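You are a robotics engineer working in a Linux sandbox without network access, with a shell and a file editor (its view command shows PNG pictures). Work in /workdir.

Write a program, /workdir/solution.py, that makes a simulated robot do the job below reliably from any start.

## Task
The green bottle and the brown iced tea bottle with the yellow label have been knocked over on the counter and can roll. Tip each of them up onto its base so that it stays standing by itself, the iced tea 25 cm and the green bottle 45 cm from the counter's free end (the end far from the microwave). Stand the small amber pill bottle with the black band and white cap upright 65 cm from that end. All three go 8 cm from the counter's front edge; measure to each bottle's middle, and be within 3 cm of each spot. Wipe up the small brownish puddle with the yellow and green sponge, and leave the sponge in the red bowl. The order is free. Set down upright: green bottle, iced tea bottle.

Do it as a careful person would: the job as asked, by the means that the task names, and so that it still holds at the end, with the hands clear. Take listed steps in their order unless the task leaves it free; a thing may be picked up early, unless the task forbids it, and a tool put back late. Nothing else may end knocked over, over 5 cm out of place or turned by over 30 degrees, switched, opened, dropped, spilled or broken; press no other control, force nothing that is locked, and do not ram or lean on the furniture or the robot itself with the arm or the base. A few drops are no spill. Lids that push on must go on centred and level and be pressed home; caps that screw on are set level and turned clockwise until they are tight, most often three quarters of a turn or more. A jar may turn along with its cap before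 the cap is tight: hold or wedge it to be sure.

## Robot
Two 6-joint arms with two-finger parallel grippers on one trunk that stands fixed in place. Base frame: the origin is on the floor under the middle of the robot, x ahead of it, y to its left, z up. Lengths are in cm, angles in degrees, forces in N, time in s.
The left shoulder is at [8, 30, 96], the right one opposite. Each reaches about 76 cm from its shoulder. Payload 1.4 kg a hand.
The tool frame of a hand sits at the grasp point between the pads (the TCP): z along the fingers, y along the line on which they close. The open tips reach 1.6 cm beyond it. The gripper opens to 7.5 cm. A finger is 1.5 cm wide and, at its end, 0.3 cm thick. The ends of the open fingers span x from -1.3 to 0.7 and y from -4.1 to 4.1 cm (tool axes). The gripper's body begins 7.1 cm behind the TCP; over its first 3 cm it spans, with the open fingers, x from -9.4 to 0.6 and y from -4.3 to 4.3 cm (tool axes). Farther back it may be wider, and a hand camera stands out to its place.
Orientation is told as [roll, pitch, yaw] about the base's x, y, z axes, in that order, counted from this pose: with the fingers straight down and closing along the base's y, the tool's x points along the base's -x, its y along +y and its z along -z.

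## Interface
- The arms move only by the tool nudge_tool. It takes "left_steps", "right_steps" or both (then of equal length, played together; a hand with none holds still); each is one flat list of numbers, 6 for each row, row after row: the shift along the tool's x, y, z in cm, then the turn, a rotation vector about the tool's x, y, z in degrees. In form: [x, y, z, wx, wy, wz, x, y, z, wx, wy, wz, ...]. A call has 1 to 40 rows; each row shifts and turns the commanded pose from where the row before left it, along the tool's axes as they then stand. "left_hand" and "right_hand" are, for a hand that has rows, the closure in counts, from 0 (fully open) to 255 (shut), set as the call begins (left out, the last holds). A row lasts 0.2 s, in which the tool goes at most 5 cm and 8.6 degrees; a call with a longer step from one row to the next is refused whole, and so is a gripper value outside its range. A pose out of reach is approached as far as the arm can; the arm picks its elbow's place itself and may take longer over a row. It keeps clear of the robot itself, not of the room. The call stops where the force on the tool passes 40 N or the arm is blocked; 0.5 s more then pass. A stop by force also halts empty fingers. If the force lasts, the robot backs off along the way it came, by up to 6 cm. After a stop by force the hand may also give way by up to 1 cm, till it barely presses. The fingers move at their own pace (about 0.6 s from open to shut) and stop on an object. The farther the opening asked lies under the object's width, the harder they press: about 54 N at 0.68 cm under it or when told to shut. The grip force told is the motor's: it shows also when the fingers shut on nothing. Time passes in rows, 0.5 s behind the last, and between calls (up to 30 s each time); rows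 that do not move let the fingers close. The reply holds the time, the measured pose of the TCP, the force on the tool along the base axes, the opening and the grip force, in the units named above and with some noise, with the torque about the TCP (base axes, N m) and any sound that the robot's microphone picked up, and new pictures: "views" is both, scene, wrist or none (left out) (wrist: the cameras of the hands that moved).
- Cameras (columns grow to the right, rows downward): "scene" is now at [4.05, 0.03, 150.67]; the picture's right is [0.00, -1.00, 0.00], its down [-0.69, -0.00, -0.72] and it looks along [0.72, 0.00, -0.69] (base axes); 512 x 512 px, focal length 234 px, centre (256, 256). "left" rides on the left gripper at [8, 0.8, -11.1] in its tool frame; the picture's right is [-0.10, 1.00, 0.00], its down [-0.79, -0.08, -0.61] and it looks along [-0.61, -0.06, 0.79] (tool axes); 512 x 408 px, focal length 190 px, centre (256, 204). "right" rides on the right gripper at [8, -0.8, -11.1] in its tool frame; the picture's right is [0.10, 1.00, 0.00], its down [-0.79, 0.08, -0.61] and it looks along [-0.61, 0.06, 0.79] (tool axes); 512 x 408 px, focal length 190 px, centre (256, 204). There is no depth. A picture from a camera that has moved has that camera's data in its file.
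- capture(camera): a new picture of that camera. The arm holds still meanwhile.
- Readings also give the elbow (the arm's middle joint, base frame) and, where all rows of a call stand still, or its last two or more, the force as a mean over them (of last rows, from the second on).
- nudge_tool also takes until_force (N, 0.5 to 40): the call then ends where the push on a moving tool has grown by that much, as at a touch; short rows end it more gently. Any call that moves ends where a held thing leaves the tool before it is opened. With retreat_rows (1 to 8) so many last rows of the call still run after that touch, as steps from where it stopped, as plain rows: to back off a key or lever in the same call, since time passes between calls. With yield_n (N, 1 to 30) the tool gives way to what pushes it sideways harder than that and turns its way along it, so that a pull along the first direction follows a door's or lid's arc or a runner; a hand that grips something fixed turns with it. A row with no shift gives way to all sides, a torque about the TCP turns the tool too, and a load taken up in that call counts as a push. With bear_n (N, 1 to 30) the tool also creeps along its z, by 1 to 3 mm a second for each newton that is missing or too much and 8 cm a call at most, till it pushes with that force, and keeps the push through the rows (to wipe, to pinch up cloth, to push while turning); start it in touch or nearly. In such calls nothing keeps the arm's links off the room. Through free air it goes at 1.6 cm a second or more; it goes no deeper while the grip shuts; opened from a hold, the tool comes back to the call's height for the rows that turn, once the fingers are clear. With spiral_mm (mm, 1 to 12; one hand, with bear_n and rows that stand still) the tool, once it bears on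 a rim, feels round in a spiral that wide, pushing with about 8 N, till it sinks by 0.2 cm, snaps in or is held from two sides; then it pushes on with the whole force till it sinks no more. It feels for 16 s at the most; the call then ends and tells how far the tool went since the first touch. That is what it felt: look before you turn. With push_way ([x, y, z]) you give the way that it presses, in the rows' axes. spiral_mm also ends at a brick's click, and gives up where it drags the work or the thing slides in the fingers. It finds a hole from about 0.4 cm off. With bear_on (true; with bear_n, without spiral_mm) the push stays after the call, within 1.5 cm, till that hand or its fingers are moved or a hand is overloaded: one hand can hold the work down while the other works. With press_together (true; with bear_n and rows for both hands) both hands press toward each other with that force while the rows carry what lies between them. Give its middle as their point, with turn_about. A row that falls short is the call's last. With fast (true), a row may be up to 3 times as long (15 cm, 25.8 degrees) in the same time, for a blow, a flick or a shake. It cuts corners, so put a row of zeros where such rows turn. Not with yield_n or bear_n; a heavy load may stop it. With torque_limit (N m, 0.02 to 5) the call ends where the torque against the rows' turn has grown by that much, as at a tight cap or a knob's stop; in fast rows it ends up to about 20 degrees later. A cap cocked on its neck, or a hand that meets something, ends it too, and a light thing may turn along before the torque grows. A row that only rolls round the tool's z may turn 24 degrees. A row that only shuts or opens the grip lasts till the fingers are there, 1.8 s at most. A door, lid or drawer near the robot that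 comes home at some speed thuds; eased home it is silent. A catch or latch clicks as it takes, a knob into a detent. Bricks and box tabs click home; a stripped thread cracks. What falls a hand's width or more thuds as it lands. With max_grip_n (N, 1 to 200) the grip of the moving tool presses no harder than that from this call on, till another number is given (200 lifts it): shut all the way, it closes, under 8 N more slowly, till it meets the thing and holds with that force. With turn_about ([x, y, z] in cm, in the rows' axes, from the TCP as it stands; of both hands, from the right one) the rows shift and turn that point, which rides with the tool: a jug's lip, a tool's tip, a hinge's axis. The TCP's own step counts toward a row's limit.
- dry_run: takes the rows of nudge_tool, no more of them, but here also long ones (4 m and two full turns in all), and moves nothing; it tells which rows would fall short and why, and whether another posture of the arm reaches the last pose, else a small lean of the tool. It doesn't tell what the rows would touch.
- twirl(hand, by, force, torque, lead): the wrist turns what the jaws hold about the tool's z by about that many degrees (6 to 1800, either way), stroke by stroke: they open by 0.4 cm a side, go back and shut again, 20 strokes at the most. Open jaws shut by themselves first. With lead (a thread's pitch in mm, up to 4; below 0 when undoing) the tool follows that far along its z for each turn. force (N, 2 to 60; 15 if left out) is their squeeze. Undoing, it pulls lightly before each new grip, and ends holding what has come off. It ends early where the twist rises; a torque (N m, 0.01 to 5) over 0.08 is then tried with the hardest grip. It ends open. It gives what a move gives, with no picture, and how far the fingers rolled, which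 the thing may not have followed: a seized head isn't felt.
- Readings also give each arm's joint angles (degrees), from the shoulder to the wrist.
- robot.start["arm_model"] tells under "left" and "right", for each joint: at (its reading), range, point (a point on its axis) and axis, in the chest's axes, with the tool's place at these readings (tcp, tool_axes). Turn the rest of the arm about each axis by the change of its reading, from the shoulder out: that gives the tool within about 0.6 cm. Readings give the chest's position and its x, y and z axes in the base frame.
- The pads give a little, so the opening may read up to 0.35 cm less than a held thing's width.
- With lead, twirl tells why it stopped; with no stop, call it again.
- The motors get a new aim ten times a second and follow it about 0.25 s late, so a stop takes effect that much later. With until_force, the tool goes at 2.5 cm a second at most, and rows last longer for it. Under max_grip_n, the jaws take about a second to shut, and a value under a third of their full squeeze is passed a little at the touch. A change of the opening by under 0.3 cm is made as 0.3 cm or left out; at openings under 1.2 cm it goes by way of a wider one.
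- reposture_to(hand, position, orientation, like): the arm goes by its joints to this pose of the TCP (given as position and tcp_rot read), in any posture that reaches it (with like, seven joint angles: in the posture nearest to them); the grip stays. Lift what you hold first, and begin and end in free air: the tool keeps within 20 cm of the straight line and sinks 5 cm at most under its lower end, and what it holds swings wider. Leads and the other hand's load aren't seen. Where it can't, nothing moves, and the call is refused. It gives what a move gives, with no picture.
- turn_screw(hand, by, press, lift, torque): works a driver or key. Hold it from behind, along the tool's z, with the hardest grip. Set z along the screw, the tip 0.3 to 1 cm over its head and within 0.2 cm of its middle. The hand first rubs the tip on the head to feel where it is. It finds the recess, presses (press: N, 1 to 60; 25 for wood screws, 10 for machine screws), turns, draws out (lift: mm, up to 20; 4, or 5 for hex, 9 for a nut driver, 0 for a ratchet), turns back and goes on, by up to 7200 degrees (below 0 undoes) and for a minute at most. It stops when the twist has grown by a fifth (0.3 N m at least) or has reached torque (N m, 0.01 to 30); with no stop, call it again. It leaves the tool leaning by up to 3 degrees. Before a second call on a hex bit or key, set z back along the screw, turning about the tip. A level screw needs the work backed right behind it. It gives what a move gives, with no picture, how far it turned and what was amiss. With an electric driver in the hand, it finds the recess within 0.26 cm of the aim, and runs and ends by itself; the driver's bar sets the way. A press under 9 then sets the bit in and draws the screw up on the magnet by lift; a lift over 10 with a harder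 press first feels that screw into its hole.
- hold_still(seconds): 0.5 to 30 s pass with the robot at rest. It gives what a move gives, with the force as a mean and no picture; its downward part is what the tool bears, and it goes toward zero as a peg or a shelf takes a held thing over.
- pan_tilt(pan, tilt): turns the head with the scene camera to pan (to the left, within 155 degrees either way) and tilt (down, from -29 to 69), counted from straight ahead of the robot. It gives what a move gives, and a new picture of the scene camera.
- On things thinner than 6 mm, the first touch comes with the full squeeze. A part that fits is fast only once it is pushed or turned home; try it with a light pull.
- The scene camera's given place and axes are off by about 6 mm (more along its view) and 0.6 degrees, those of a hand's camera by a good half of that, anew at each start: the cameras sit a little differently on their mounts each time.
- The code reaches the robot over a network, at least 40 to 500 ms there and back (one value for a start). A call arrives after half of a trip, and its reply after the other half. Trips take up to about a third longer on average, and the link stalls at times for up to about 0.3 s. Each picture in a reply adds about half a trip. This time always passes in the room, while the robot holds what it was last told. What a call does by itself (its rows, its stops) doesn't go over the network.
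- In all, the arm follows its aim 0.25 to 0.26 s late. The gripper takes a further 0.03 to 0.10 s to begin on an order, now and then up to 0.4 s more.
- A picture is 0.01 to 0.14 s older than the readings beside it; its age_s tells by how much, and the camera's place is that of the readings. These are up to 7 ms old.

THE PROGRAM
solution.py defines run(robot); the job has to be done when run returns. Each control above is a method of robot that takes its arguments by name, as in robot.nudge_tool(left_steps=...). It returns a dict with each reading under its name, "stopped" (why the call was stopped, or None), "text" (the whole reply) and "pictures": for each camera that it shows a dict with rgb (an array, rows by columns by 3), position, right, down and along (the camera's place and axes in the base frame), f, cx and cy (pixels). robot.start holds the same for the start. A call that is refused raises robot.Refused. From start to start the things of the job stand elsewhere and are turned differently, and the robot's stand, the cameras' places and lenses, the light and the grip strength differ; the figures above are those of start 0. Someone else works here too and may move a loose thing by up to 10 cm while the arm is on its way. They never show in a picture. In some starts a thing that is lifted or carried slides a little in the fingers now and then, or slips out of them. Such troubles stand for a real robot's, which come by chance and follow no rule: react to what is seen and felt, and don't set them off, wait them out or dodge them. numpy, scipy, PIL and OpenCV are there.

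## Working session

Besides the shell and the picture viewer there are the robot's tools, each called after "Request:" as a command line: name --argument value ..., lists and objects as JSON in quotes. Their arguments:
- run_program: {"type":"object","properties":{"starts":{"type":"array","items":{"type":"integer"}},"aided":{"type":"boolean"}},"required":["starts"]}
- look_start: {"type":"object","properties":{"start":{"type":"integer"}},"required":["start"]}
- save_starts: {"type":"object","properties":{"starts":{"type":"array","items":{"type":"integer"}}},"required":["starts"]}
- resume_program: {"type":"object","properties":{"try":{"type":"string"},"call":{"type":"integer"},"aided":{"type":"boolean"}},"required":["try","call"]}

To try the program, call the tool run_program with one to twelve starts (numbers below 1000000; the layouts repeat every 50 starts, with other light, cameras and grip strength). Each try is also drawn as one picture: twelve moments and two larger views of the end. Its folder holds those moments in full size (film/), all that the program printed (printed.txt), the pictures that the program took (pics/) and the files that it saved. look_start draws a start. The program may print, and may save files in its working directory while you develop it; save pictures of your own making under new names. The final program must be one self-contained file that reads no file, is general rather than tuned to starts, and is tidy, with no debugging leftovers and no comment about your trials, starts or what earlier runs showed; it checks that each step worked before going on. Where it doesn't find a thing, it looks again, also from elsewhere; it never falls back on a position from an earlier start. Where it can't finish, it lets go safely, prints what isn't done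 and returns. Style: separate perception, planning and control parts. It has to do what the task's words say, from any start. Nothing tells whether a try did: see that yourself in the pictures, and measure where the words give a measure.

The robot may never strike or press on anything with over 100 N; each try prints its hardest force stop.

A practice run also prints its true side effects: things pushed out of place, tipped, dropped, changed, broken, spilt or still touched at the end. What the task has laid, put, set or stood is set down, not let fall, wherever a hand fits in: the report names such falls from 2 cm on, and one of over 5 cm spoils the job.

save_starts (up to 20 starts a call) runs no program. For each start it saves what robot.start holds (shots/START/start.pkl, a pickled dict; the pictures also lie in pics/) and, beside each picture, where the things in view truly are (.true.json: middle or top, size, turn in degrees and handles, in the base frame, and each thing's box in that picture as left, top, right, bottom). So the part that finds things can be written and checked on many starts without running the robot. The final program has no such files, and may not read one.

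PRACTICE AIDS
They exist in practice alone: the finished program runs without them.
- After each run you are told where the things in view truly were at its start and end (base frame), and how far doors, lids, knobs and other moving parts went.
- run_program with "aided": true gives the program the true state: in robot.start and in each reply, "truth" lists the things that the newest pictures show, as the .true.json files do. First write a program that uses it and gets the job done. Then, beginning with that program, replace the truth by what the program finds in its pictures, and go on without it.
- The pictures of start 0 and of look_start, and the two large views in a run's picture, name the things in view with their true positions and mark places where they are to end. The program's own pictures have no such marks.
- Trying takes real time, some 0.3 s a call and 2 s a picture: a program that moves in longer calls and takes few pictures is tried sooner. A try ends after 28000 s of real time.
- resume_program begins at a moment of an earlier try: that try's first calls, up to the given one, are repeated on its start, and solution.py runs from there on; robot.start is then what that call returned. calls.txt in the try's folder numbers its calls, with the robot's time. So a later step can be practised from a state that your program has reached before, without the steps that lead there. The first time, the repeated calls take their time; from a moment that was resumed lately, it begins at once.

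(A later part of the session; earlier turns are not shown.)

```bash
cd /workdir && cat parts/00_head.py parts/10_geom.py parts/20_world.py
```

```text
"""Stand three bottles on their spots, wipe up the puddle, leave the sponge in the bowl.

Lengths are in cm. Poses are 4x4 matrices in the base frame.
"""
from dataclasses import dataclass, field, replace
from functools import cache
from itertools import product

import cv2
import numpy as np
from scipy.optimize import least_squares, minimize
from scipy.spatial.transform import Rotation


# ======================================================================================
# Geometry and kinematics
# ======================================================================================

UP = np.array([0.0, 0.0, 1.0])
SIDES = ("left", "right")
FINGERS_DOWN = np.diag([-1.0, 1.0, -1.0])


def unit(v):
    v = np.asarray(v, float)
    return v / np.maximum(np.linalg.norm(v, axis=-1, keepdims=True), 1e-9)


def heading(degrees):
    a = np.radians(degrees)
    return np.stack([np.cos(a), np.sin(a), np.zeros_like(a)], -1)


def level_distance(a, b):
    return np.linalg.norm((a - b)[..., :2], axis=-1)


def angle_between(a, b):
    return np.degrees(np.arccos(np.clip(np.dot(unit(a), unit(b)), -1, 1)))


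def turn(axes, degrees):
    return Rotation.from_euler(axes, degrees, degrees=True).as_matrix()


def bearing(vector):
    return np.degrees(np.arctan2(vector[..., 1], vector[..., 0]))


def spin(vectors):
    """Rotation matrices for any array of rotation vectors in degrees."""
    vectors = np.nan_to_num(vectors)
    matrices = Rotation.from_rotvec(vectors.reshape(-1, 3), degrees=True).as_matrix()
    return matrices.reshape(vectors.shape + (3,))


def twist_of(rotation):
    return Rotation.from_matrix(rotation).as_rotvec(degrees=True)


def frame(rotation=np.eye(3), position=(0, 0, 0)):
    rotation, position = np.asarray(rotation, float), np.asarray(position, float)
    pose = np.zeros(np.broadcast_shapes(rotation.shape[:-2], position.shape[:-1]) + (4, 4))
    pose[..., :3, :3], pose[..., :3, 3], pose[..., 3, 3] = rotation, position, 1
    return pose


def axis_frame(axis, position):
    """A frame with its z along the axis and its y level."""
    z = unit(axis)
    y = unit(np.cross(z, UP)) if abs(z[2]) < 0.9 else unit(np.cross(z, [1.0, 0, 0]))
    return frame(np.stack([np.cross(y, z), y, z], -1), position)


def shifted(pose, offset):
    return frame(position=offset) @ pose


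def backed(pose, distance):
    """The tool pose drawn back along its fingers."""
    return pose @ frame(position=(0, 0, -distance))


def transform(pose, points):
    return points @ np.swapaxes(pose[..., :3, :3], -1, -2) + pose[..., None, :3, 3]


def pose_gap(a, b):
    """Distance in cm and in degrees between two poses."""
    return np.linalg.norm(a[:3, 3] - b[:3, 3]), np.linalg.norm(twist_of(a[:3, :3].T @ b[:3, :3]))


def close(a, b, distance, twist):
    return np.all(np.less(pose_gap(a, b), (distance, twist)))


def line(a, b, step=1.0):
    """Poses on the straight way from a to b, both included."""
    distance, twist = pose_gap(a, b)
    t = np.linspace(0, 1, int(max(distance, twist / 2.5) / step) + 2)[:, None]
    return frame(a[:3, :3] @ spin(t * twist_of(a[:3, :3].T @ b[:3, :3])),
                 a[:3, 3] + t * (b[:3, 3] - a[:3, 3]))


class Kinematics:
    """Closed-form model of one arm; joint angles in degrees, any number of poses at once."""

    SHOULDER, UPPER, BEND, LOWER, WRIST = 2.0, 26.4, 6.0, 24.5, 7.4
    FOREARM, CRANK = np.hypot(LOWER, BEND), np.arctan2(BEND, LOWER)
    TOOL = np.array([4.4, 0.0, 16.63])
    LOW = np.array([-148.0, -88.0, 26.0, -88.0, 2.0, -118.0])
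    HIGH = np.array([173.0, 118.0, 175.0, 88.0, 178.0, 118.0])

    def __init__(self, side):
        self.side, self.sign = side, 1 if side == "left" else -1
        self.base = np.array([6.0, 30.0 * self.sign, 96.0])

    def forward(self, joints):
        """Tool pose, and the places of shoulder, elbow, the forearm's bend and two wrist joints."""
        q = np.radians(joints)
        azimuth = -self.sign * q[..., 0]
        out = heading(np.degrees(azimuth))

        def direction(elevation):
            return out * np.cos(elevation)[..., None] + UP * np.sin(elevation)[..., None]

        forearm = np.pi / 2 - q[..., 1] - q[..., 2]
        pitch = q[..., 3] - forearm
        shoulder = self.base + self.SHOULDER * out
        elbow = shoulder + self.UPPER * direction(np.pi / 2 - q[..., 1])
        bend = elbow + self.BEND * direction(forearm + np.pi / 2)
        wrist = bend + self.LOWER * direction(forearm)
        hand = wrist + self.WRIST * direction(-pitch)
        yaw = (self.sign * (q[..., 4] - np.pi / 2))[..., None]
        roll = (-self.sign * q[..., 5])[..., None]
        z = np.cos(yaw) * direction(-pitch) + np.sin(yaw) * np.cross(UP, out)
        unrolled = direction(-pitch - np.pi / 2)
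        x = np.cos(roll) * unrolled + np.sin(roll) * np.cross(z, unrolled)
        rotation = np.stack([x, np.cross(z, x), z], -1)
        return (frame(rotation, hand + rotation @ self.TOOL),
                np.stack([shoulder, elbow, bend, wrist, hand], -2))

    def inverse(self, pose):
        """Joint angles for a tool pose; NaN where it is too far or too near."""
        x, z = pose[..., :3, 0], pose[..., :3, 2]
        hand = pose[..., :3, 3] - pose[..., :3, :3] @ self.TOOL - self.base
        azimuth = np.arctan2(hand[..., 1], hand[..., 0])
        out = heading(np.degrees(azimuth))
        yaw = np.arcsin(np.clip((z * np.cross(UP, out)).sum(-1), -1, 1))
        pitch = np.arctan2(-z[..., 2], (z * out).sum(-1))
        reach = (hand * out).sum(-1) - self.SHOULDER - self.WRIST * np.cos(pitch)
        rise = hand[..., 2] + self.WRIST * np.sin(pitch)
        span, a, b = np.hypot(reach, rise), self.UPPER, self.FOREARM
        with np.errstate(invalid="ignore"):
            upper = np.arctan2(rise, reach) + np.arccos((a * a + span**2 - b * b) / (2 * a * span))
            bend = np.pi - np.arccos((a * a + b * b - span**2) / (2 * a * b)) + self.CRANK
        unrolled = -np.sin(pitch)[..., None] * out - np.cos(pitch)[..., None] * UP
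        roll = np.arctan2((x * np.cross(z, unrolled)).sum(-1), (x * unrolled).sum(-1))
        return np.degrees(np.stack([-self.sign * azimuth, np.pi / 2 - upper, bend,
                                    pitch + upper - bend, np.pi / 2 + self.sign * yaw,
                                    -self.sign * roll], -1))

    def margin(self, joints):
        """Degrees left to the nearest joint limit."""
        room = np.minimum(joints - self.LOW, self.HIGH - joints).min(-1)
        return np.nan_to_num(room, nan=-99.0)


class Arm(Kinematics):
    """The kinematics, corrected by what pictures have shown of the readings' error.

    The real hand is turned and shifted against the readings by amounts that ride partly
    with the arm's upright plane and partly with the tool.
    """

    def __init__(self, side):
        super().__init__(side)
        self.error, self.doubt = np.zeros((6, 2)), np.eye(6)

    def carriers(self, read):
        out = unit((read[..., :3, 3] - read[..., :3, :3] @ self.TOOL - self.base) * [1, 1, 0])
        plane = np.stack([out, np.cross(UP, out), np.broadcast_to(UP, out.shape)], -1)
        return np.concatenate([plane, read[..., :3, :3]], -1)

    def corrected(self, pose, read, sign):
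        error = sign * self.carriers(read) @ self.error
        return frame(spin(error[..., 0]) @ pose[..., :3, :3], pose[..., :3, 3] + error[..., 1])

    def pose(self, joints):
        read = self.forward(joints)[0]
        return self.corrected(read, read, 1)

    def as_read(self, pose):
        read = pose
        for _ in range(3):
            read = self.corrected(pose, read, -1)
        return read

    def joints(self, pose):
        return self.inverse(self.as_read(pose))

    def learn(self, joints, seen):
        """A Kalman step that makes the model fit the pose in which the hand was seen."""
        read = self.forward(joints)[0]
        carriers, doubt = self.carriers(read), self.doubt + 0.04 * np.eye(6)
        gap = np.stack([twist_of(seen[:3, :3] @ read[:3, :3].T), seen[:3, 3] - read[:3, 3]], 1)
        gain = doubt @ carriers.T @ np.linalg.inv(carriers @ doubt @ carriers.T + 0.01 * np.eye(3))
        self.error = self.error + gain @ (gap - carriers @ self.error)
        self.doubt = doubt - gain @ carriers @ doubt

    def hand_spheres(self, opening):
        """Spheres (x, y, z, radius) in the tool frame: each finger, rack, motor, camera."""
        x, z, radius = np.transpose([
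            (0.4, 1.3, 0.3), (-1.0, 1.3, 0.3), (0.2, -0.4, 0.5), (-1.9, -0.4, 0.5),
            (0.0, -2.2, 0.7), (-3.3, -2.4, 0.7), (-0.3, -4.0, 1.0), (-2.6, -4.2, 1.0),
            (-4.8, -4.4, 0.9), (-0.5, -5.8, 1.2), (-4.0, -6.0, 1.2), (-7.8, -6.3, 1.2)])
        fingers = [np.stack([x, sign * (opening / 2 + radius), z, radius], 1) for sign in (-1, 1)]
        rack = np.array([(x, y, -8.2, 1.7) for x in (-1.1, -4.4, -7.7) for y in (-3.3, 0, 3.3)])
        motor = np.array([(-4.4, 0, -11.5, 3.2), (-4.4, 0, -14.0, 3.2)])
        y = 0.8 * self.sign
        camera = np.array([(0.5, 0, -12, 1.0), (2.8, y / 2, -11.8, 1.0), (5.2, y, -11.5, 1.0),
                           (8.0, y, -11.1, 2.0)])
        return fingers + [rack, motor, camera]

    def link_spheres(self, joints):
        """Spheres (x, y, z, radius) in the base frame: upper arm, forearm, wrist."""
        shoulder, elbow, bend, wrist, hand = np.moveaxis(self.forward(joints)[1], -2, 0)
        sideways = np.cross(UP, unit((shoulder - self.base) * [1, 1, 0]))
        yaw_motor = hand + 5.5 * np.cross(unit(hand - wrist), sideways)

        def chain(points, radius):
            points = np.stack(points, -2)
            return np.concatenate([points, np.full_like(points[..., :1], radius)], -1)

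        return [chain([shoulder + t * (elbow - shoulder) for t in (0.1, 0.4, 0.7, 1.0)], 5.5),
                chain([elbow] + [bend + t * (wrist - bend) for t in (0, 0.25, 0.5, 0.75, 1.0)], 4.8),
                chain([hand, yaw_motor], 4.0)]


def placed(pose, spheres):
    centres = transform(pose, spheres[:, :3])
    return np.concatenate([centres, np.broadcast_to(spheres[:, 3:], centres[..., :1].shape)], -1)

# ======================================================================================
# The things and the room
# ======================================================================================

COUNTER_TOP = 92.5
COUNTER_DEPTH = 68.0
FULL_OPENING = 7.5
FROM_FRONT_EDGE = 8.0
SPOT_TOLERANCE = 2.0


def band(low, high, low_radius, high_radius=None):
    """Outline points of a slice of a round thing."""
    ring = heading(np.arange(0.0, 360.0, 18.0))
    return np.vstack([ring * low_radius + UP * low, ring * (high_radius or low_radius) + UP * high])


def slab(low, high):
    """Outline points of a layer of the sponge, whose corners are rounded."""
    outline = [(4.5, 2.4), (4.3, 2.8), (3.9, 3.0)]
    return np.array([(x * sx, y * sy, z) for (x, y), sx, sy, z
                     in product(outline, (-1, 1), (-1, 1), (low, high))])


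@dataclass(frozen=True, eq=False)
class Kind:
    """What a thing looks like. Its frame lies in its base, with z toward its top."""

    name: str
    parts: tuple            # (colour or None for any, outline points) of convex parts
    tubes: tuple            # (low, high, inner radius, outer radius) of what can be bumped
    marker: tuple = ()      # a colour that gives the thing away, and its height over the base
    width: float = 0.0      # where it is gripped
    hold: float = 0.0       # height of the grip over its base
    from_end: float = 0.0   # a bottle's spot, from the counter's free end
    core: tuple = (0, 0)    # half length and width of a box that the tubes are wrapped round

    @property
    def height(self):
        return self.tubes[-1][1]

    @property
    def outline(self):
        return np.vstack([points for _, points in self.parts])

    @property
    def spheres(self):
        """Outline points, and balls along the axis that fill the gaps between them."""
        core = [(0, 0, z, min(outer, z, self.height - z)) for low, high, _, outer in self.tubes
                for z in np.arange(low + 1.5, high, 2.5)]
        points = self.outline[::1 if len(self.outline) < 50 else 3]
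        return np.vstack([np.pad(points, ((0, 0), (0, 1))), core])


TEA = Kind("iced tea bottle",
           ((None, band(0, 4.0, 3.2, 3.3)), ("label", band(4.0, 11.55, 3.33)),
            (None, band(11.55, 16.9, 3.3, 1.9)), (None, band(16.9, 18.45, 1.8)),
            ("teal", band(18.45, 20.5, 2.05))),
           ((0, 14.5, None, 3.3), (14.5, 20.6, None, 2.3)), ("teal", 19.5), 6.6, 9.0, 25.0)
GREEN = Kind("green bottle",
             (("green", np.vstack([band(0, 0.9, 2.1, 2.7), band(0.9, 9, 2.7)])),
              ("green", np.vstack([band(9, 10.6, 2.7, 2.3), band(10.6, 13.1, 2.3, 1.3)])),
              ("green", band(13.1, 15.3, 1.55))),
             ((0, 11, None, 2.7), (11, 15.3, None, 1.8)), ("green", 6.5), 5.4, 6.8, 45.0)
PILLS = Kind("pill bottle",
             (("pills", band(0, 6.2, 2.35)), ("black", band(6.2, 10.5, 2.35)),
              (None, band(10.5, 12.3, 2.5, 2.7)), ("white", band(12.3, 12.4, 2.7))),
             ((0, 11, None, 2.35), (11, 12.4, None, 2.7)), ("white", 11.8), 4.7, 7.5, 65.0)
SPONGE = Kind("sponge", (("yellow", slab(0, 2.4)), ("scourer", slab(2.4, 3.1))),
              ((0, 3.1, None, 0.6),), ("scourer", 2.8), 6.0, 2.2, core=(3.9, 2.4))
BOWL = Kind("red bowl",
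            (("red", np.vstack([band(0, 1.8, 3.5, 5.2), band(3.8, 5.9, 6.3, 7.0)])),
             (None, band(5.8, 5.9, 5.2))),
            ((0, 0.7, None, 4.4), (0.7, 1.8, 3.9, 5.2), (1.8, 3.0, 5.0, 5.9),
             (3.0, 4.4, 5.7, 6.5), (4.4, 5.9, 6.3, 7.0)), ("red", 3.0))
BOTTLES = (GREEN, TEA, PILLS)
KINDS = BOTTLES + (SPONGE, BOWL)


@dataclass(eq=False)
class Thing:
    kind: Kind
    pose: np.ndarray

    @property
    def axis(self):
        return self.pose[:3, 2]

    @property
    def middle(self):
        return self.pose[:3, 3] + self.axis * self.kind.height / 2

    @property
    def upright(self):
        return self.axis[2] > 0.9

    @property
    def tall(self):
        return self.upright and self.kind in BOTTLES

    def moved(self, change):
        return Thing(self.kind, change @ self.pose)

    def distance(self, points):
        """Distance of points from the surface, negative inside."""
        local = (points - self.pose[:3, 3]) @ self.pose[:3, :3]
        x, y = (np.maximum(np.abs(local[..., i]) - self.kind.core[i], 0) for i in (0, 1))
        along, radius = local[..., 2], np.hypot(x, y)
        nearest = np.inf
        for low, high, inner, outer in self.kind.tubes:
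            a = np.maximum(low - along, along - high)
            b = radius - outer if inner is None else np.maximum(inner - radius, radius - outer)
            gap = np.hypot(np.maximum(a, 0), np.maximum(b, 0)) + np.minimum(np.maximum(a, b), 0)
            nearest = np.minimum(nearest, gap)
        return nearest


def standing(kind, place, yaw=0.0):
    return Thing(kind, frame(turn("z", yaw), [place[0], place[1], COUNTER_TOP]))


def lying(kind, middle, yaw):
    axis = heading(float(yaw))
    centre = np.array([middle[0], middle[1], COUNTER_TOP + kind.width / 2])
    return Thing(kind, axis_frame(axis, centre - axis * kind.height / 2))


def cylinder(place, radius, height):
    """Something that only has to be kept clear of."""
    return standing(Kind("obstacle", ((None, band(0, height, radius)),), ((0, height, None, radius),)), place)


@dataclass
class Counter:
    """The counter's frame: x from the front edge to the wall, y from the free end."""

    pose: np.ndarray

    def point(self, depth, from_end):
        return self.pose[:3, :3] @ [depth, from_end, 0.0] + self.pose[:3, 3]

    def local(self, points):
        return (points - self.pose[:3, 3]) @ self.pose[:3, :3]

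    def spot(self, kind):
        return self.point(FROM_FRONT_EDGE, kind.from_end)

    def inset(self, points):
        """How far points lie inside the outline of the top."""
        x, y, _ = np.moveaxis(self.local(points), -1, 0)
        return np.minimum(np.minimum(x, y), COUNTER_DEPTH - x)

    def distance(self, points):
        x, y, z = np.moveaxis(self.local(points), -1, 0)
        handles = np.where(z < -6, 2.0, 0.0)
        gaps = np.stack([-x - handles, -y, z])
        block = np.linalg.norm(np.maximum(gaps, 0), axis=0) + np.minimum(gaps.max(0), 0)
        return np.minimum(block, COUNTER_DEPTH - x)


@dataclass
class World:
    """What is known of the counter, in the frame of the scene view that showed it."""

    view: "View"
    counter: Counter
    things: dict
    clutter: list
    puddle: np.ndarray = None

    def others(self, *kinds):
        return [thing for kind, thing in self.things.items() if kind not in kinds] + self.clutter

    def on_spot(self, kind):
        bottle = self.things.get(kind)
        return bool(bottle) and bottle.upright and level_distance(
            bottle.middle, self.counter.spot(kind)) < SPOT_TOLERANCE

    @property
    def sponge_in_bowl(self):
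        sponge, bowl = self.things.get(SPONGE), self.things.get(BOWL)
        return bool(sponge and bowl) and level_distance(sponge.middle, bowl.middle) < 4
```

```bash
cd /workdir && cat parts/30_percept.py
```

```text
# ======================================================================================
# Perception
# ======================================================================================

COUNTER_COLOUR = np.array([1.10, 0.98, 0.91], np.float32)
SLAB_THICKNESS = 3.0
EDGE_BLUR = 0.5    # bright or coloured ground seems to reach so far over the counter's edges
GOOD_MATCH = 0.5
BALL = unit([p for p in product((-1, 0, 1), repeat=3) if any(p)])


def ramp(value, low, high):
    """Rises from 0 at low to 1 at high (falls if high is the smaller)."""
    return np.clip((value - low) / (high - low), 0, 1)


def between(value, low, high, soft):
    return ramp(value, low - soft, low + soft) * ramp(value, high + soft, high - soft)


COLOURS = {
    "green": lambda h, s, v: between(h, 88, 155, 8) * ramp(s, 0.14, 0.32) * ramp(v, 0.3, 0.5),
    "scourer": lambda h, s, v: between(h, 95, 162, 10) * ramp(s, 0.10, 0.24) * ramp(v, 0.4, 0.6),
    "teal": lambda h, s, v: between(h, 158, 205, 8) * ramp(s, 0.12, 0.34) * ramp(v, 0.35, 0.55),
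    "yellow": lambda h, s, v: between(h, 37, 75, 6) * ramp(s, 0.25, 0.42) * ramp(v, 0.6, 0.9),
    "amber": lambda h, s, v: between(h, 12, 45, 5) * ramp(s, 0.40, 0.60) * ramp(v, 0.4, 0.6),
    "brown": lambda h, s, v: between(h, 0, 30, 5) * ramp(s, 0.30, 0.50),
    "red": lambda h, s, v: between(h, -16, 7, 4) * ramp(s, 0.42, 0.66) * ramp(v, 0.25, 0.5),
    "white": lambda h, s, v: ramp(s, 0.35, 0.22) * ramp(v, 1.4, 2.1),
    "black": lambda h, s, v: ramp(v, 0.70, 0.42),
    "vivid": lambda h, s, v: ramp(s, 0.42, 0.58),
}
MIXTURES = {"label": ("yellow", "white"), "pills": ("amber", "white"),
            "sponge": ("yellow", "scourer"), "foreign": ("vivid", "white")}


def grid(x_range, y_range, per_cm, height=COUNTER_TOP):
    """Points of a level raster; rows run along x, columns along y."""
    x, y = np.meshgrid(np.arange(*x_range, 1 / per_cm), np.arange(*y_range, 1 / per_cm), indexing="ij")
    return np.stack([x, y, np.full_like(x, height)], -1)


def camera_pose(picture):
    axes = np.stack([picture["right"], picture["down"], picture["along"]], 1)
    return frame(Rotation.from_matrix(axes).as_matrix(), picture["position"])


class View:
    """A picture, its camera's pose, and which of its pixels the robot may cover."""

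    def __init__(self, picture, pose, robot_parts, counter=None, grey=None):
        self.pose, self.focal, self.counter = pose, picture["f"], counter
        self.centre = np.array([picture["cx"], picture["cy"]]) - 0.5
        self.rgb = np.asarray(picture["rgb"], np.float32)
        self.size = np.array(self.rgb.shape[1::-1])
        self.free = 1 - self.mask([(s[:, None, :3] + 1.08 * s[:, None, 3:] * BALL).reshape(-1, 3)
                                   for s in robot_parts], grow=2)
        self.grey = self.counter_colour() if grey is None else grey
        self.rgb = self.rgb * (COUNTER_COLOUR / self.grey)
        hue, saturation, value = cv2.split(cv2.cvtColor(self.rgb, cv2.COLOR_RGB2HSV))
        self.hsv = (hue + 60) % 360 - 60, saturation, value
        self.maps = {}

    def counter_colour(self):
        """The colour in which this camera shows the grey marble."""
        points = self.hit(np.mgrid[:self.size[0]:4, :self.size[1]:4].T)
        inside = (self.counter.inset(points) > 2 if self.counter else
                  np.all(np.abs(points[..., :2] - [63, 12]) < [22, 28], -1))
        colours = self.rgb[::4, ::4]
        marble = inside & (self.free[::4, ::4] > 0) & (colours.min(2) > 0.6 * colours.max(2))
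        colours = colours[marble] if marble.sum() > 50 else colours.reshape(-1, 3)
        return np.maximum(np.median(colours, 0), 5).astype(np.float32)

    def project(self, points):
        local = (points - self.pose[:3, 3]) @ self.pose[:3, :3]
        return self.centre + self.focal * local[..., :2] / np.maximum(local[..., 2:], 0.3)

    def rays(self, pixels):
        flat = (np.asarray(pixels, float) - self.centre) / self.focal
        return np.concatenate([flat, np.ones_like(flat[..., :1])], -1) @ self.pose[:3, :3].T

    def hit(self, pixels, height=COUNTER_TOP):
        """Where the pixels' rays meet a level plane."""
        rays = self.rays(pixels)
        return self.pose[:3, 3] + rays * (height - self.pose[2, 3]) / np.minimum(rays[..., 2:], -1e-3)

    def sample(self, image, points):
        pixels = np.clip(self.project(points), -10, 2000).astype(np.float32)
        return cv2.remap(image, pixels[..., 0], pixels[..., 1], cv2.INTER_LINEAR)

    def outline(self, points):
        return cv2.convexHull(self.project(points).astype(np.float32))[:, 0]

    def mask(self, point_sets, grow=0):
        mask = np.zeros(self.size[::-1], np.uint8)
        for points in point_sets:
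            if ((points - self.pose[:3, 3]) @ self.pose[:3, 2]).max() > 0.3:
                cv2.fillConvexPoly(mask, np.round(self.outline(points)).astype(np.int32), 1)
        return cv2.dilate(mask, np.ones((2 * grow + 1,) * 2, np.uint8)).astype(np.float32)

    def clear_of(self, things, grow=2):
        """Pixels that show neither the robot nor these things."""
        return self.free * (1 - self.mask([transform(t.pose, points) for t in things
                                           for _, points in t.kind.parts], grow))

    def share_in_sight(self, thing, others):
        shape = self.mask([transform(thing.pose, thing.kind.outline)])
        return (shape * self.clear_of(others, 0)).sum() / (shape.sum() + 20)

    def colour(self, name):
        """How much each pixel looks like a colour, from 0 to 1."""
        if name not in self.maps:
            self.maps[name] = (np.minimum(sum(self.colour(part) for part in MIXTURES[name]), 1)
                               if name in MIXTURES else COLOURS[name](*self.hsv).astype(np.float32))
        return self.maps[name]


# ---- the counter and the puddle ----------------------------------------------------------

def steps_along_rows(image, valid, width):
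    """For each row that has one, the place of a clear fall from about 1 to about 0."""
    kernel = np.repeat([[1.0, -1.0]], width, 1) / width
    fall = cv2.filter2D(image, -1, kernel) * (cv2.blur(valid, (2 * width + 1, 1)) > 0.99)
    rows = np.flatnonzero(fall.max(1) > 0.7)
    return rows, fall.argmax(1)[rows]


def robust_line(u, v):
    """Slope, offset and supporters of the gently sloped line v(u) that most points lie on."""
    best = np.zeros(len(u), bool)
    for slope in np.arange(-0.15, 0.151, 0.01):
        offsets = v - slope * u
        near = np.abs(offsets[:, None] - offsets) < 0.5
        if near.size and near.sum(1).max() > best.sum():
            best = near[near.sum(1).argmax()]
    return (*np.polyfit(u[best], v[best], 1), best) if best.sum() >= 24 else None


def find_counter(view):
    """The front edge is where the cabinet's wood ends, the free end where the wall does."""
    points = np.swapaxes(grid((15, 55), (-70, 80), 4, COUNTER_TOP - SLAB_THICKNESS), 0, 1)
    wood = view.sample(view.colour("brown"), points)
    front = points[steps_along_rows(wood, view.sample(view.free, points), 6)]
    points = grid((30, 90), (-100, 0), 4)
    wall = view.sample(view.colour("white"), points)
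    end = points[steps_along_rows(wall, view.sample(view.free, points), 16)]
    front_line, end_line = robust_line(front[:, 1], front[:, 0]), robust_line(end[:, 0], end[:, 1])
    if front_line is None or end_line is None:
        return None
    slope, offset, _ = front_line
    end = end[end_line[2]].mean(0) - [0, 0.125, 0]
    y = (end[1] + slope * (end[0] - offset)) / (1 + slope**2)
    corner = [offset + slope * y - EDGE_BLUR, y - EDGE_BLUR, COUNTER_TOP]
    return Counter(frame(turn("z", -np.degrees(np.arctan(slope))), corner))


def brown_tint(view, points, per_cm, things):
    """How much yellower than the bare marble each raster point is; 0 where it is hidden."""
    seen = view.sample(view.clear_of(things), points) > 0.99
    seen &= cv2.erode(np.uint8(view.sample(view.colour("vivid"), points) < 0.5), np.ones((3, 3))) > 0
    weight = cv2.GaussianBlur(np.float32(seen), (0, 0), 0.6 * per_cm)
    rgb = cv2.GaussianBlur(view.sample(view.rgb, points) * seen[..., None], (0, 0), 0.6 * per_cm)
    tint = np.log((rgb[..., 1] + 0.05 * weight + 1e-6) / (rgb[..., 2] + 0.05 * weight + 1e-6))
    if not seen.any():
        return np.zeros_like(tint), seen
    return np.where(seen, tint - np.median(tint[seen]), 0), seen


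def find_puddle(view, counter, things):
    """Points on the counter that the largest brownish patch covers."""
    points = transform(counter.pose, grid((1, 56), (2, 125), 3, 0.0).reshape(-1, 3))
    points = points.reshape(165, -1, 3)
    tint, _ = brown_tint(view, points, 3, things)
    count, labels = cv2.connectedComponents(np.uint8(tint > 0.055))
    cores = [np.sum((labels == n) & (tint > 0.09)) for n in range(1, count)]
    if not cores or max(cores) < 8 * 3**2:
        return None
    return points[labels == 1 + np.argmax(cores)]


# ---- things ------------------------------------------------------------------------------

class Window:
    """Compares a thing's coloured outline with the part of a view around it."""

    def __init__(self, view, thing, margin=2.5, others=()):
        self.view, self.kind = view, thing.kind
        self.per_cm = view.focal / max(np.linalg.norm(thing.middle - view.pose[:3, 3]), 10)
        pixels = view.project(transform(thing.pose, thing.kind.outline))
        low = np.clip(pixels.min(0) - margin * self.per_cm, 0, view.size - 8).astype(int)
        high = np.clip(pixels.max(0) + margin * self.per_cm, low + 8, view.size).astype(int)
        self.stride = int(np.ceil(np.sqrt(np.prod(high - low) / 5000)))
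        rows, columns = (slice(low[i], high[i], self.stride) for i in (1, 0))
        self.pixels = np.mgrid[rows, columns][::-1].reshape(2, -1).T.astype(np.float32)

        def cut(image):
            size = self.stride | 1
            return cv2.blur(image, (size, size))[rows, columns].ravel()

        wall = cut(view.colour("white")) * (view.counter.inset(view.hit(self.pixels)) < 0)
        self.weight = cut(view.clear_of(others, 0) if others else view.free) * (1 - wall)
        self.seen = {colour: cut(view.colour(colour)) for colour, _ in thing.kind.parts if colour}

    def outside(self, pose):
        """For each part, from the farthest on: its colour and each pixel's distance from it."""
        eye = (self.view.pose[:3, 3] - pose[:3, 3]) @ pose[:3, 2]
        for colour, points in sorted(self.kind.parts, key=lambda p: -abs(p[1][:, 2].mean() - eye)):
            corners = self.view.outline(transform(pose, points))
            edges = np.roll(corners, -1, 0) - corners
            normals = np.float32(unit(edges[:, ::-1] * [1, -1]))
            yield colour, (normals @ self.pixels.T - (normals * corners).sum(1)[:, None]).max(0)

    def painted(self, pose, softness=1.0):
        """How much of each pixel each colour should cover."""
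        paint = dict.fromkeys([*self.seen, None], 0.0)
        for colour, distance in self.outside(pose):
            cover = np.clip(0.5 - (distance - 0.3) / (1.5 * softness * self.stride), 0, 1)
            for name, before in paint.items():
                paint[name] = np.maximum(before, cover) if name == colour else before * (1 - cover)
        return paint

    def misfit(self, pose, softness):
        paint = self.painted(pose, softness)
        return np.concatenate([self.weight * (paint[colour] - seen * (1 - 0.7 * paint[None]))
                               for colour, seen in self.seen.items()])

    def match(self, pose):
        """About 1 if each colour fills its part and stays out of the surroundings."""
        distance = np.min([distance for _, distance in self.outside(pose)], 0) / self.per_cm
        around = self.weight * (distance > 0.4) * (distance < 1.4)
        paint, scores, sizes = self.painted(pose), [], []
        for colour, seen in self.seen.items():
            inside = paint[colour] * self.weight
            scores.append(inside @ seen / (inside.sum() + 1) - 1.5 * around @ seen / (around.sum() + 1))
            sizes.append(min(inside.sum() * (self.stride / self.per_cm) ** 2 / 4, 1))
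        return np.dot(scores, sizes) / max(sum(sizes), 1)


RESTING = np.array([3.0, 3.0, 0.0, 0.0, 0.0, 30.0])


def refine(views, thing, freedom=RESTING, axes=np.eye(3), pivot=None, others=()):
    """Fit a thing's pose to views. Freedom: the likely shifts and turns along the given axes."""
    pivot = thing.middle if pivot is None else pivot
    free = np.flatnonzero(freedom)

    def moved(values):
        change = np.zeros(6)
        change[free] = values * np.where(free < 3, 1, 8)
        twist = Rotation.from_rotvec(axes @ change[3:], degrees=True).as_matrix()
        return frame(twist, pivot - twist @ pivot + axes @ change[:3]) @ thing.pose

    spread = freedom[free] / np.where(free < 3, 1, 8)
    values = np.zeros(len(free))
    for softness, margin in ((3.0, 4.0), (1.0, 1.8)):
        windows = [Window(view, Thing(thing.kind, moved(values)), margin, others) for view in views]

        def residuals(v):
            return np.concatenate([w.misfit(moved(v), softness) for w in windows] + [2 * v / spread])

        def slopes(v):
            here = residuals(v)
            return np.stack([(residuals(v + 0.03 * step) - here) / 0.03 for step in np.eye(len(v))], 1)

        values = least_squares(residuals, values, slopes, method="lm", max_nfev=14, xtol=1e-3).x
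    return Thing(thing.kind, moved(values)), [w.match(moved(values)) for w in windows]


def resting_guesses(view, kind, pixel):
    """Ways in which a thing could rest so that its marker part shows at this pixel."""
    guesses = [standing(kind, (0, 0), yaw) for yaw in (range(0, 180, 30) if kind is SPONGE else [0])]
    if kind in BOTTLES:
        guesses += [lying(kind, (0, 0), yaw) for yaw in range(0, 360, 20)]
    for guess in guesses:
        centre = guess.pose[:3, 3] + guess.axis * kind.marker[1]
        yield Thing(kind, shifted(guess.pose, view.hit(pixel, centre[2]) - centre))


def blobs(view, mask, counter, least_area):
    """Pixels of each patch of the mask that is over the counter and large enough (cm2)."""
    count, labels, stats, centres = cv2.connectedComponentsWithStats(np.uint8(mask))
    for n in range(1, count):
        place = view.hit(centres[n], COUNTER_TOP + 5)
        area = stats[n, cv2.CC_STAT_AREA] * (np.linalg.norm(place - view.pose[:3, 3]) / view.focal) ** 2
        if area > least_area and counter.inset(place) > -6 and counter.local(place)[1] < 135:
            yield np.argwhere(labels == n)[:, ::-1]


def find_thing(view, counter, kind, others=()):
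    """The best match for a kind of thing that rests on the counter, and how good it is."""
    marked = view.colour(kind.marker[0]) * view.clear_of(others, 0) > 0.5
    marked = cv2.morphologyEx(np.uint8(marked), cv2.MORPH_OPEN, np.ones((4, 4)))
    rough = [(Window(view, guess, others=others).match(guess.pose), guess)
             for pixels in blobs(view, marked, counter, 4.0)
             for guess in resting_guesses(view, kind, pixels.mean(0))
             if counter.inset(guess.middle) > 0]
    chosen = []
    for _, guess in sorted(rough, key=lambda pair: -pair[0]):
        if not any(close(guess.pose, other.pose, 8, 45) for other in chosen):
            chosen.append(guess)
    chosen = chosen[:4] + [guess for guess in chosen[4:] if guess.tall][:1]
    fits = [refine([view], guess, others=others) for guess in chosen]
    fits = [(thing, match * ramp(view.share_in_sight(thing, others), 0, 0.6)) for thing, (match,) in fits]
    return max(fits, key=lambda fit: fit[1], default=(None, 0.0))


def find_things(view, counter, known):
    """The known things and the others that a view shows; a better match has first claim to a place."""
    things = dict(known)
    for _ in range(2):
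        fits = [find_thing(view, counter, kind, list(things.values()))
                for kind in KINDS if kind not in things]
        for thing, match in sorted(fits, key=lambda fit: -fit[1]):
            note("found", thing and thing.kind.name, match, thing and counter.local(thing.middle), thing and thing.axis)
            if match > GOOD_MATCH and all(other.distance(thing.middle) > 0 for other in things.values()):
                things[thing.kind] = thing
        if BOWL in things and holds_sponge(view, things[BOWL]):
            things[SPONGE] = Thing(SPONGE, shifted(things[BOWL].pose, 2 * UP))
    return things


def holds_sponge(view, bowl):
    mouth = view.mask([transform(bowl.pose, band(4.0, BOWL.height, 5.0))]) * view.free
    note("sponge share", (mouth * view.colour("sponge")).sum() / (mouth.sum() + 1))
    return (mouth * view.colour("sponge")).sum() > 0.06 * mouth.sum() + 5


def is_gone(view, thing, others):
    """Whether a view shows the place of a thing, but not the thing."""
    return (view.share_in_sight(thing, others) > 0.7
            and Window(view, thing, others=others).match(thing.pose) < 0.6 * GOOD_MATCH)


def find_again(views, thing, others):
    """Where a resting thing is now, near its last place or else anywhere; or None."""
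    thing, matches = refine(views, thing, np.array([2.0, 2.0, 0.2, 0, 0, 15.0]), others=others)
    note("again", thing.kind.name, np.array(matches))
    if max(matches) < 1.2 * GOOD_MATCH or matches[0] < 0.8 * GOOD_MATCH:
        fits = [find_thing(view, view.counter, thing.kind, others) for view in views]
        fits = [refine(views, found, others=others) for found, _ in fits if found] + [(thing, matches)]
        thing, matches = max(fits, key=lambda fit: sum(fit[1]))
        note("searched", thing.kind.name, np.array(matches))
    return thing if max(matches) > 0.8 * GOOD_MATCH else None


def find_in_hand(views, tool, load):
    """How a load lies in the tool's frame now; it can slide and turn between the pads."""
    def fit(swing):
        guess = load.moved(tool @ frame(turn("y", swing)))
        return refine(views, guess, np.array([1.2, 0.2, 1.2, 2.0, 10.0, 2.0]), tool[:3, :3], tool[:3, 3])

    fits = [fit(0)]
    if max(fits[0][1]) < GOOD_MATCH:
        fits += [fit(swing) for swing in (-50, -25, 25, 50)]
    thing, matches = max(fits, key=lambda fit: sum(fit[1]))
    note("in hand", len(fits), np.array(matches), pose_gap(thing.pose, tool @ load.pose), thing.middle, thing.axis)
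    return thing.moved(np.linalg.inv(tool)) if max(matches) > 0.6 * GOOD_MATCH else load


def find_clutter(view, counter, things):
    """Upright cylinders around whatever else stands on the counter."""
    odd = cv2.morphologyEx(np.uint8(view.colour("foreign") * view.clear_of(things, 3) > 0.5),
                           cv2.MORPH_CLOSE, np.ones((3, 3)))
    top = grid((0, COUNTER_DEPTH + 1), (0, 141), 1 / 4, 0.0).reshape(-1, 3)
    odd = cv2.morphologyEx(odd * np.uint8(view.mask([transform(counter.pose, top + [1, 1, 0])])),
                           cv2.MORPH_OPEN, np.ones((7, 7)))
    clutter = []
    for pixels in blobs(view, odd, counter, 12.0):
        eye = view.pose[:3, 3]
        ground = (view.hit(pixels) - eye)[:, :2]
        away = unit(ground.mean(0))
        near, far = (ground @ away).min(), (ground @ away).max()
        radius = np.clip(np.ptp(ground @ [-away[1], away[0]]) / 2, 3, 6)
        height = np.clip((eye[2] - COUNTER_TOP) * (1 - (near + 2 * radius) / far) + 4, 8, 28)
        clutter.append(cylinder(eye[:2] + away * (near + radius), radius, height))
    return clutter


# ---- where a hand's camera really is -----------------------------------------------------

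def marble(view, points, counter, things):
    """The counter's pattern on a raster of 4 points a cm, and where it is in sight."""
    seen = (view.sample(view.clear_of(things, 3), points) > 0.99) & (counter.inset(points) > 0.5)
    grey = np.log(view.rgb.mean(2) + 0.1)
    fine = cv2.resize(points.astype(np.float32), None, fx=2, fy=2, interpolation=cv2.INTER_LINEAR)
    grey = cv2.resize(view.sample(grey, fine), points.shape[1::-1], interpolation=cv2.INTER_AREA)

    def smooth(sigma):
        weight = cv2.GaussianBlur(np.float32(seen), (0, 0), sigma)
        return cv2.GaussianBlur(grey * seen, (0, 0), sigma) / np.maximum(weight, 1e-3)

    return np.float32(np.tanh((smooth(1.2) - smooth(7.0)) / 0.15) * seen), seen


def pattern_matches(wrist, scene, counter, things, search):
    """Pixels of the wrist view and the places on the counter that the scene view gives them."""
    half, reach = 12, int(4 * search)
    eye = wrist.pose[:3, 3]
    middle = eye + 14 * wrist.pose[:3, 2]
    points = grid((middle[0] - 30, middle[0] + 30), (middle[1] - 30, middle[1] + 30), 4)
    (near, near_seen), (far, far_seen) = (marble(v, points, counter, things) for v in (wrist, scene))
    near_seen &= unit(points - eye)[..., 2] < -0.3
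    pixels, places = [], []
    starts = range(half + reach, len(points) - half - reach, 10)
    for i, j in product(starts, starts):
        patch = np.s_[i - half:i + half + 1, j - half:j + half + 1]
        if near_seen[patch].mean() < 0.8 or far_seen[patch].mean() < 0.7:
            continue
        area = far[i - half - reach:i + half + reach + 1, j - half - reach:j + half + reach + 1]
        scores = cv2.matchTemplate(area, near[patch], cv2.TM_CCOEFF_NORMED)
        a, b = np.unravel_index(scores.argmax(), scores.shape)
        if scores[a, b] < 0.5 or min(a, b) == 0 or max(a, b) == 2 * reach:
            continue
        peak = [(s[0] - s[2]) / (2 * (s[0] - 2 * s[1] + s[2]) - 1e-9)
                for s in (scores[a - 1:a + 2, b], scores[a, b - 1:b + 2])]
        pixels.append(wrist.project(points[i, j]))
        places.append(points[i, j] + np.array([a - reach + peak[0], b - reach + peak[1], 0]) / 4)
    return np.reshape(pixels, (-1, 2)), np.reshape(places, (-1, 3))


def locate_hand(wrist, tool, scene, counter, things):
    """Move a wrist view to where its pattern fits the scene view; the tool's pose, or None."""
    expected, pivot = wrist.pose, tool[:3, 3]
    spread = np.array([0.8, 0.8, 0.8, 4.0, 4.0, 4.0])

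    def correction(change):
        twist = Rotation.from_rotvec(change[3:], degrees=True).as_matrix()
        return frame(twist, pivot - twist @ pivot + change[:3])

    change, agreeing = np.zeros(6), 0
    for search in (4.5, 3.0, 1.5, 1.0):
        pixels, places = pattern_matches(wrist, scene, counter, things, search)

        def gaps(c):
            wrist.pose = correction(c) @ expected
            return np.linalg.norm(wrist.hit(pixels) - places, axis=1)

        def residuals(c, tolerance):
            wrist.pose = correction(c) @ expected
            gap = (wrist.hit(pixels) - places)[:, :2]
            size = (gap**2).sum(1, keepdims=True) / tolerance**2 + 1e-9
            return np.concatenate([(gap / 0.3 * np.sqrt(np.log1p(size) / size)).ravel(), c / spread])

        for tolerance in (search / 3, search / 5):
            change = least_squares(residuals, change, args=(tolerance,), max_nfev=30).x
        agreeing = np.sum(gaps(change) < 0.3)
    if agreeing < 12 or np.any(np.abs(change) > 3.5 * spread):
        wrist.pose = expected
        return None
    return correction(change) @ tool
```

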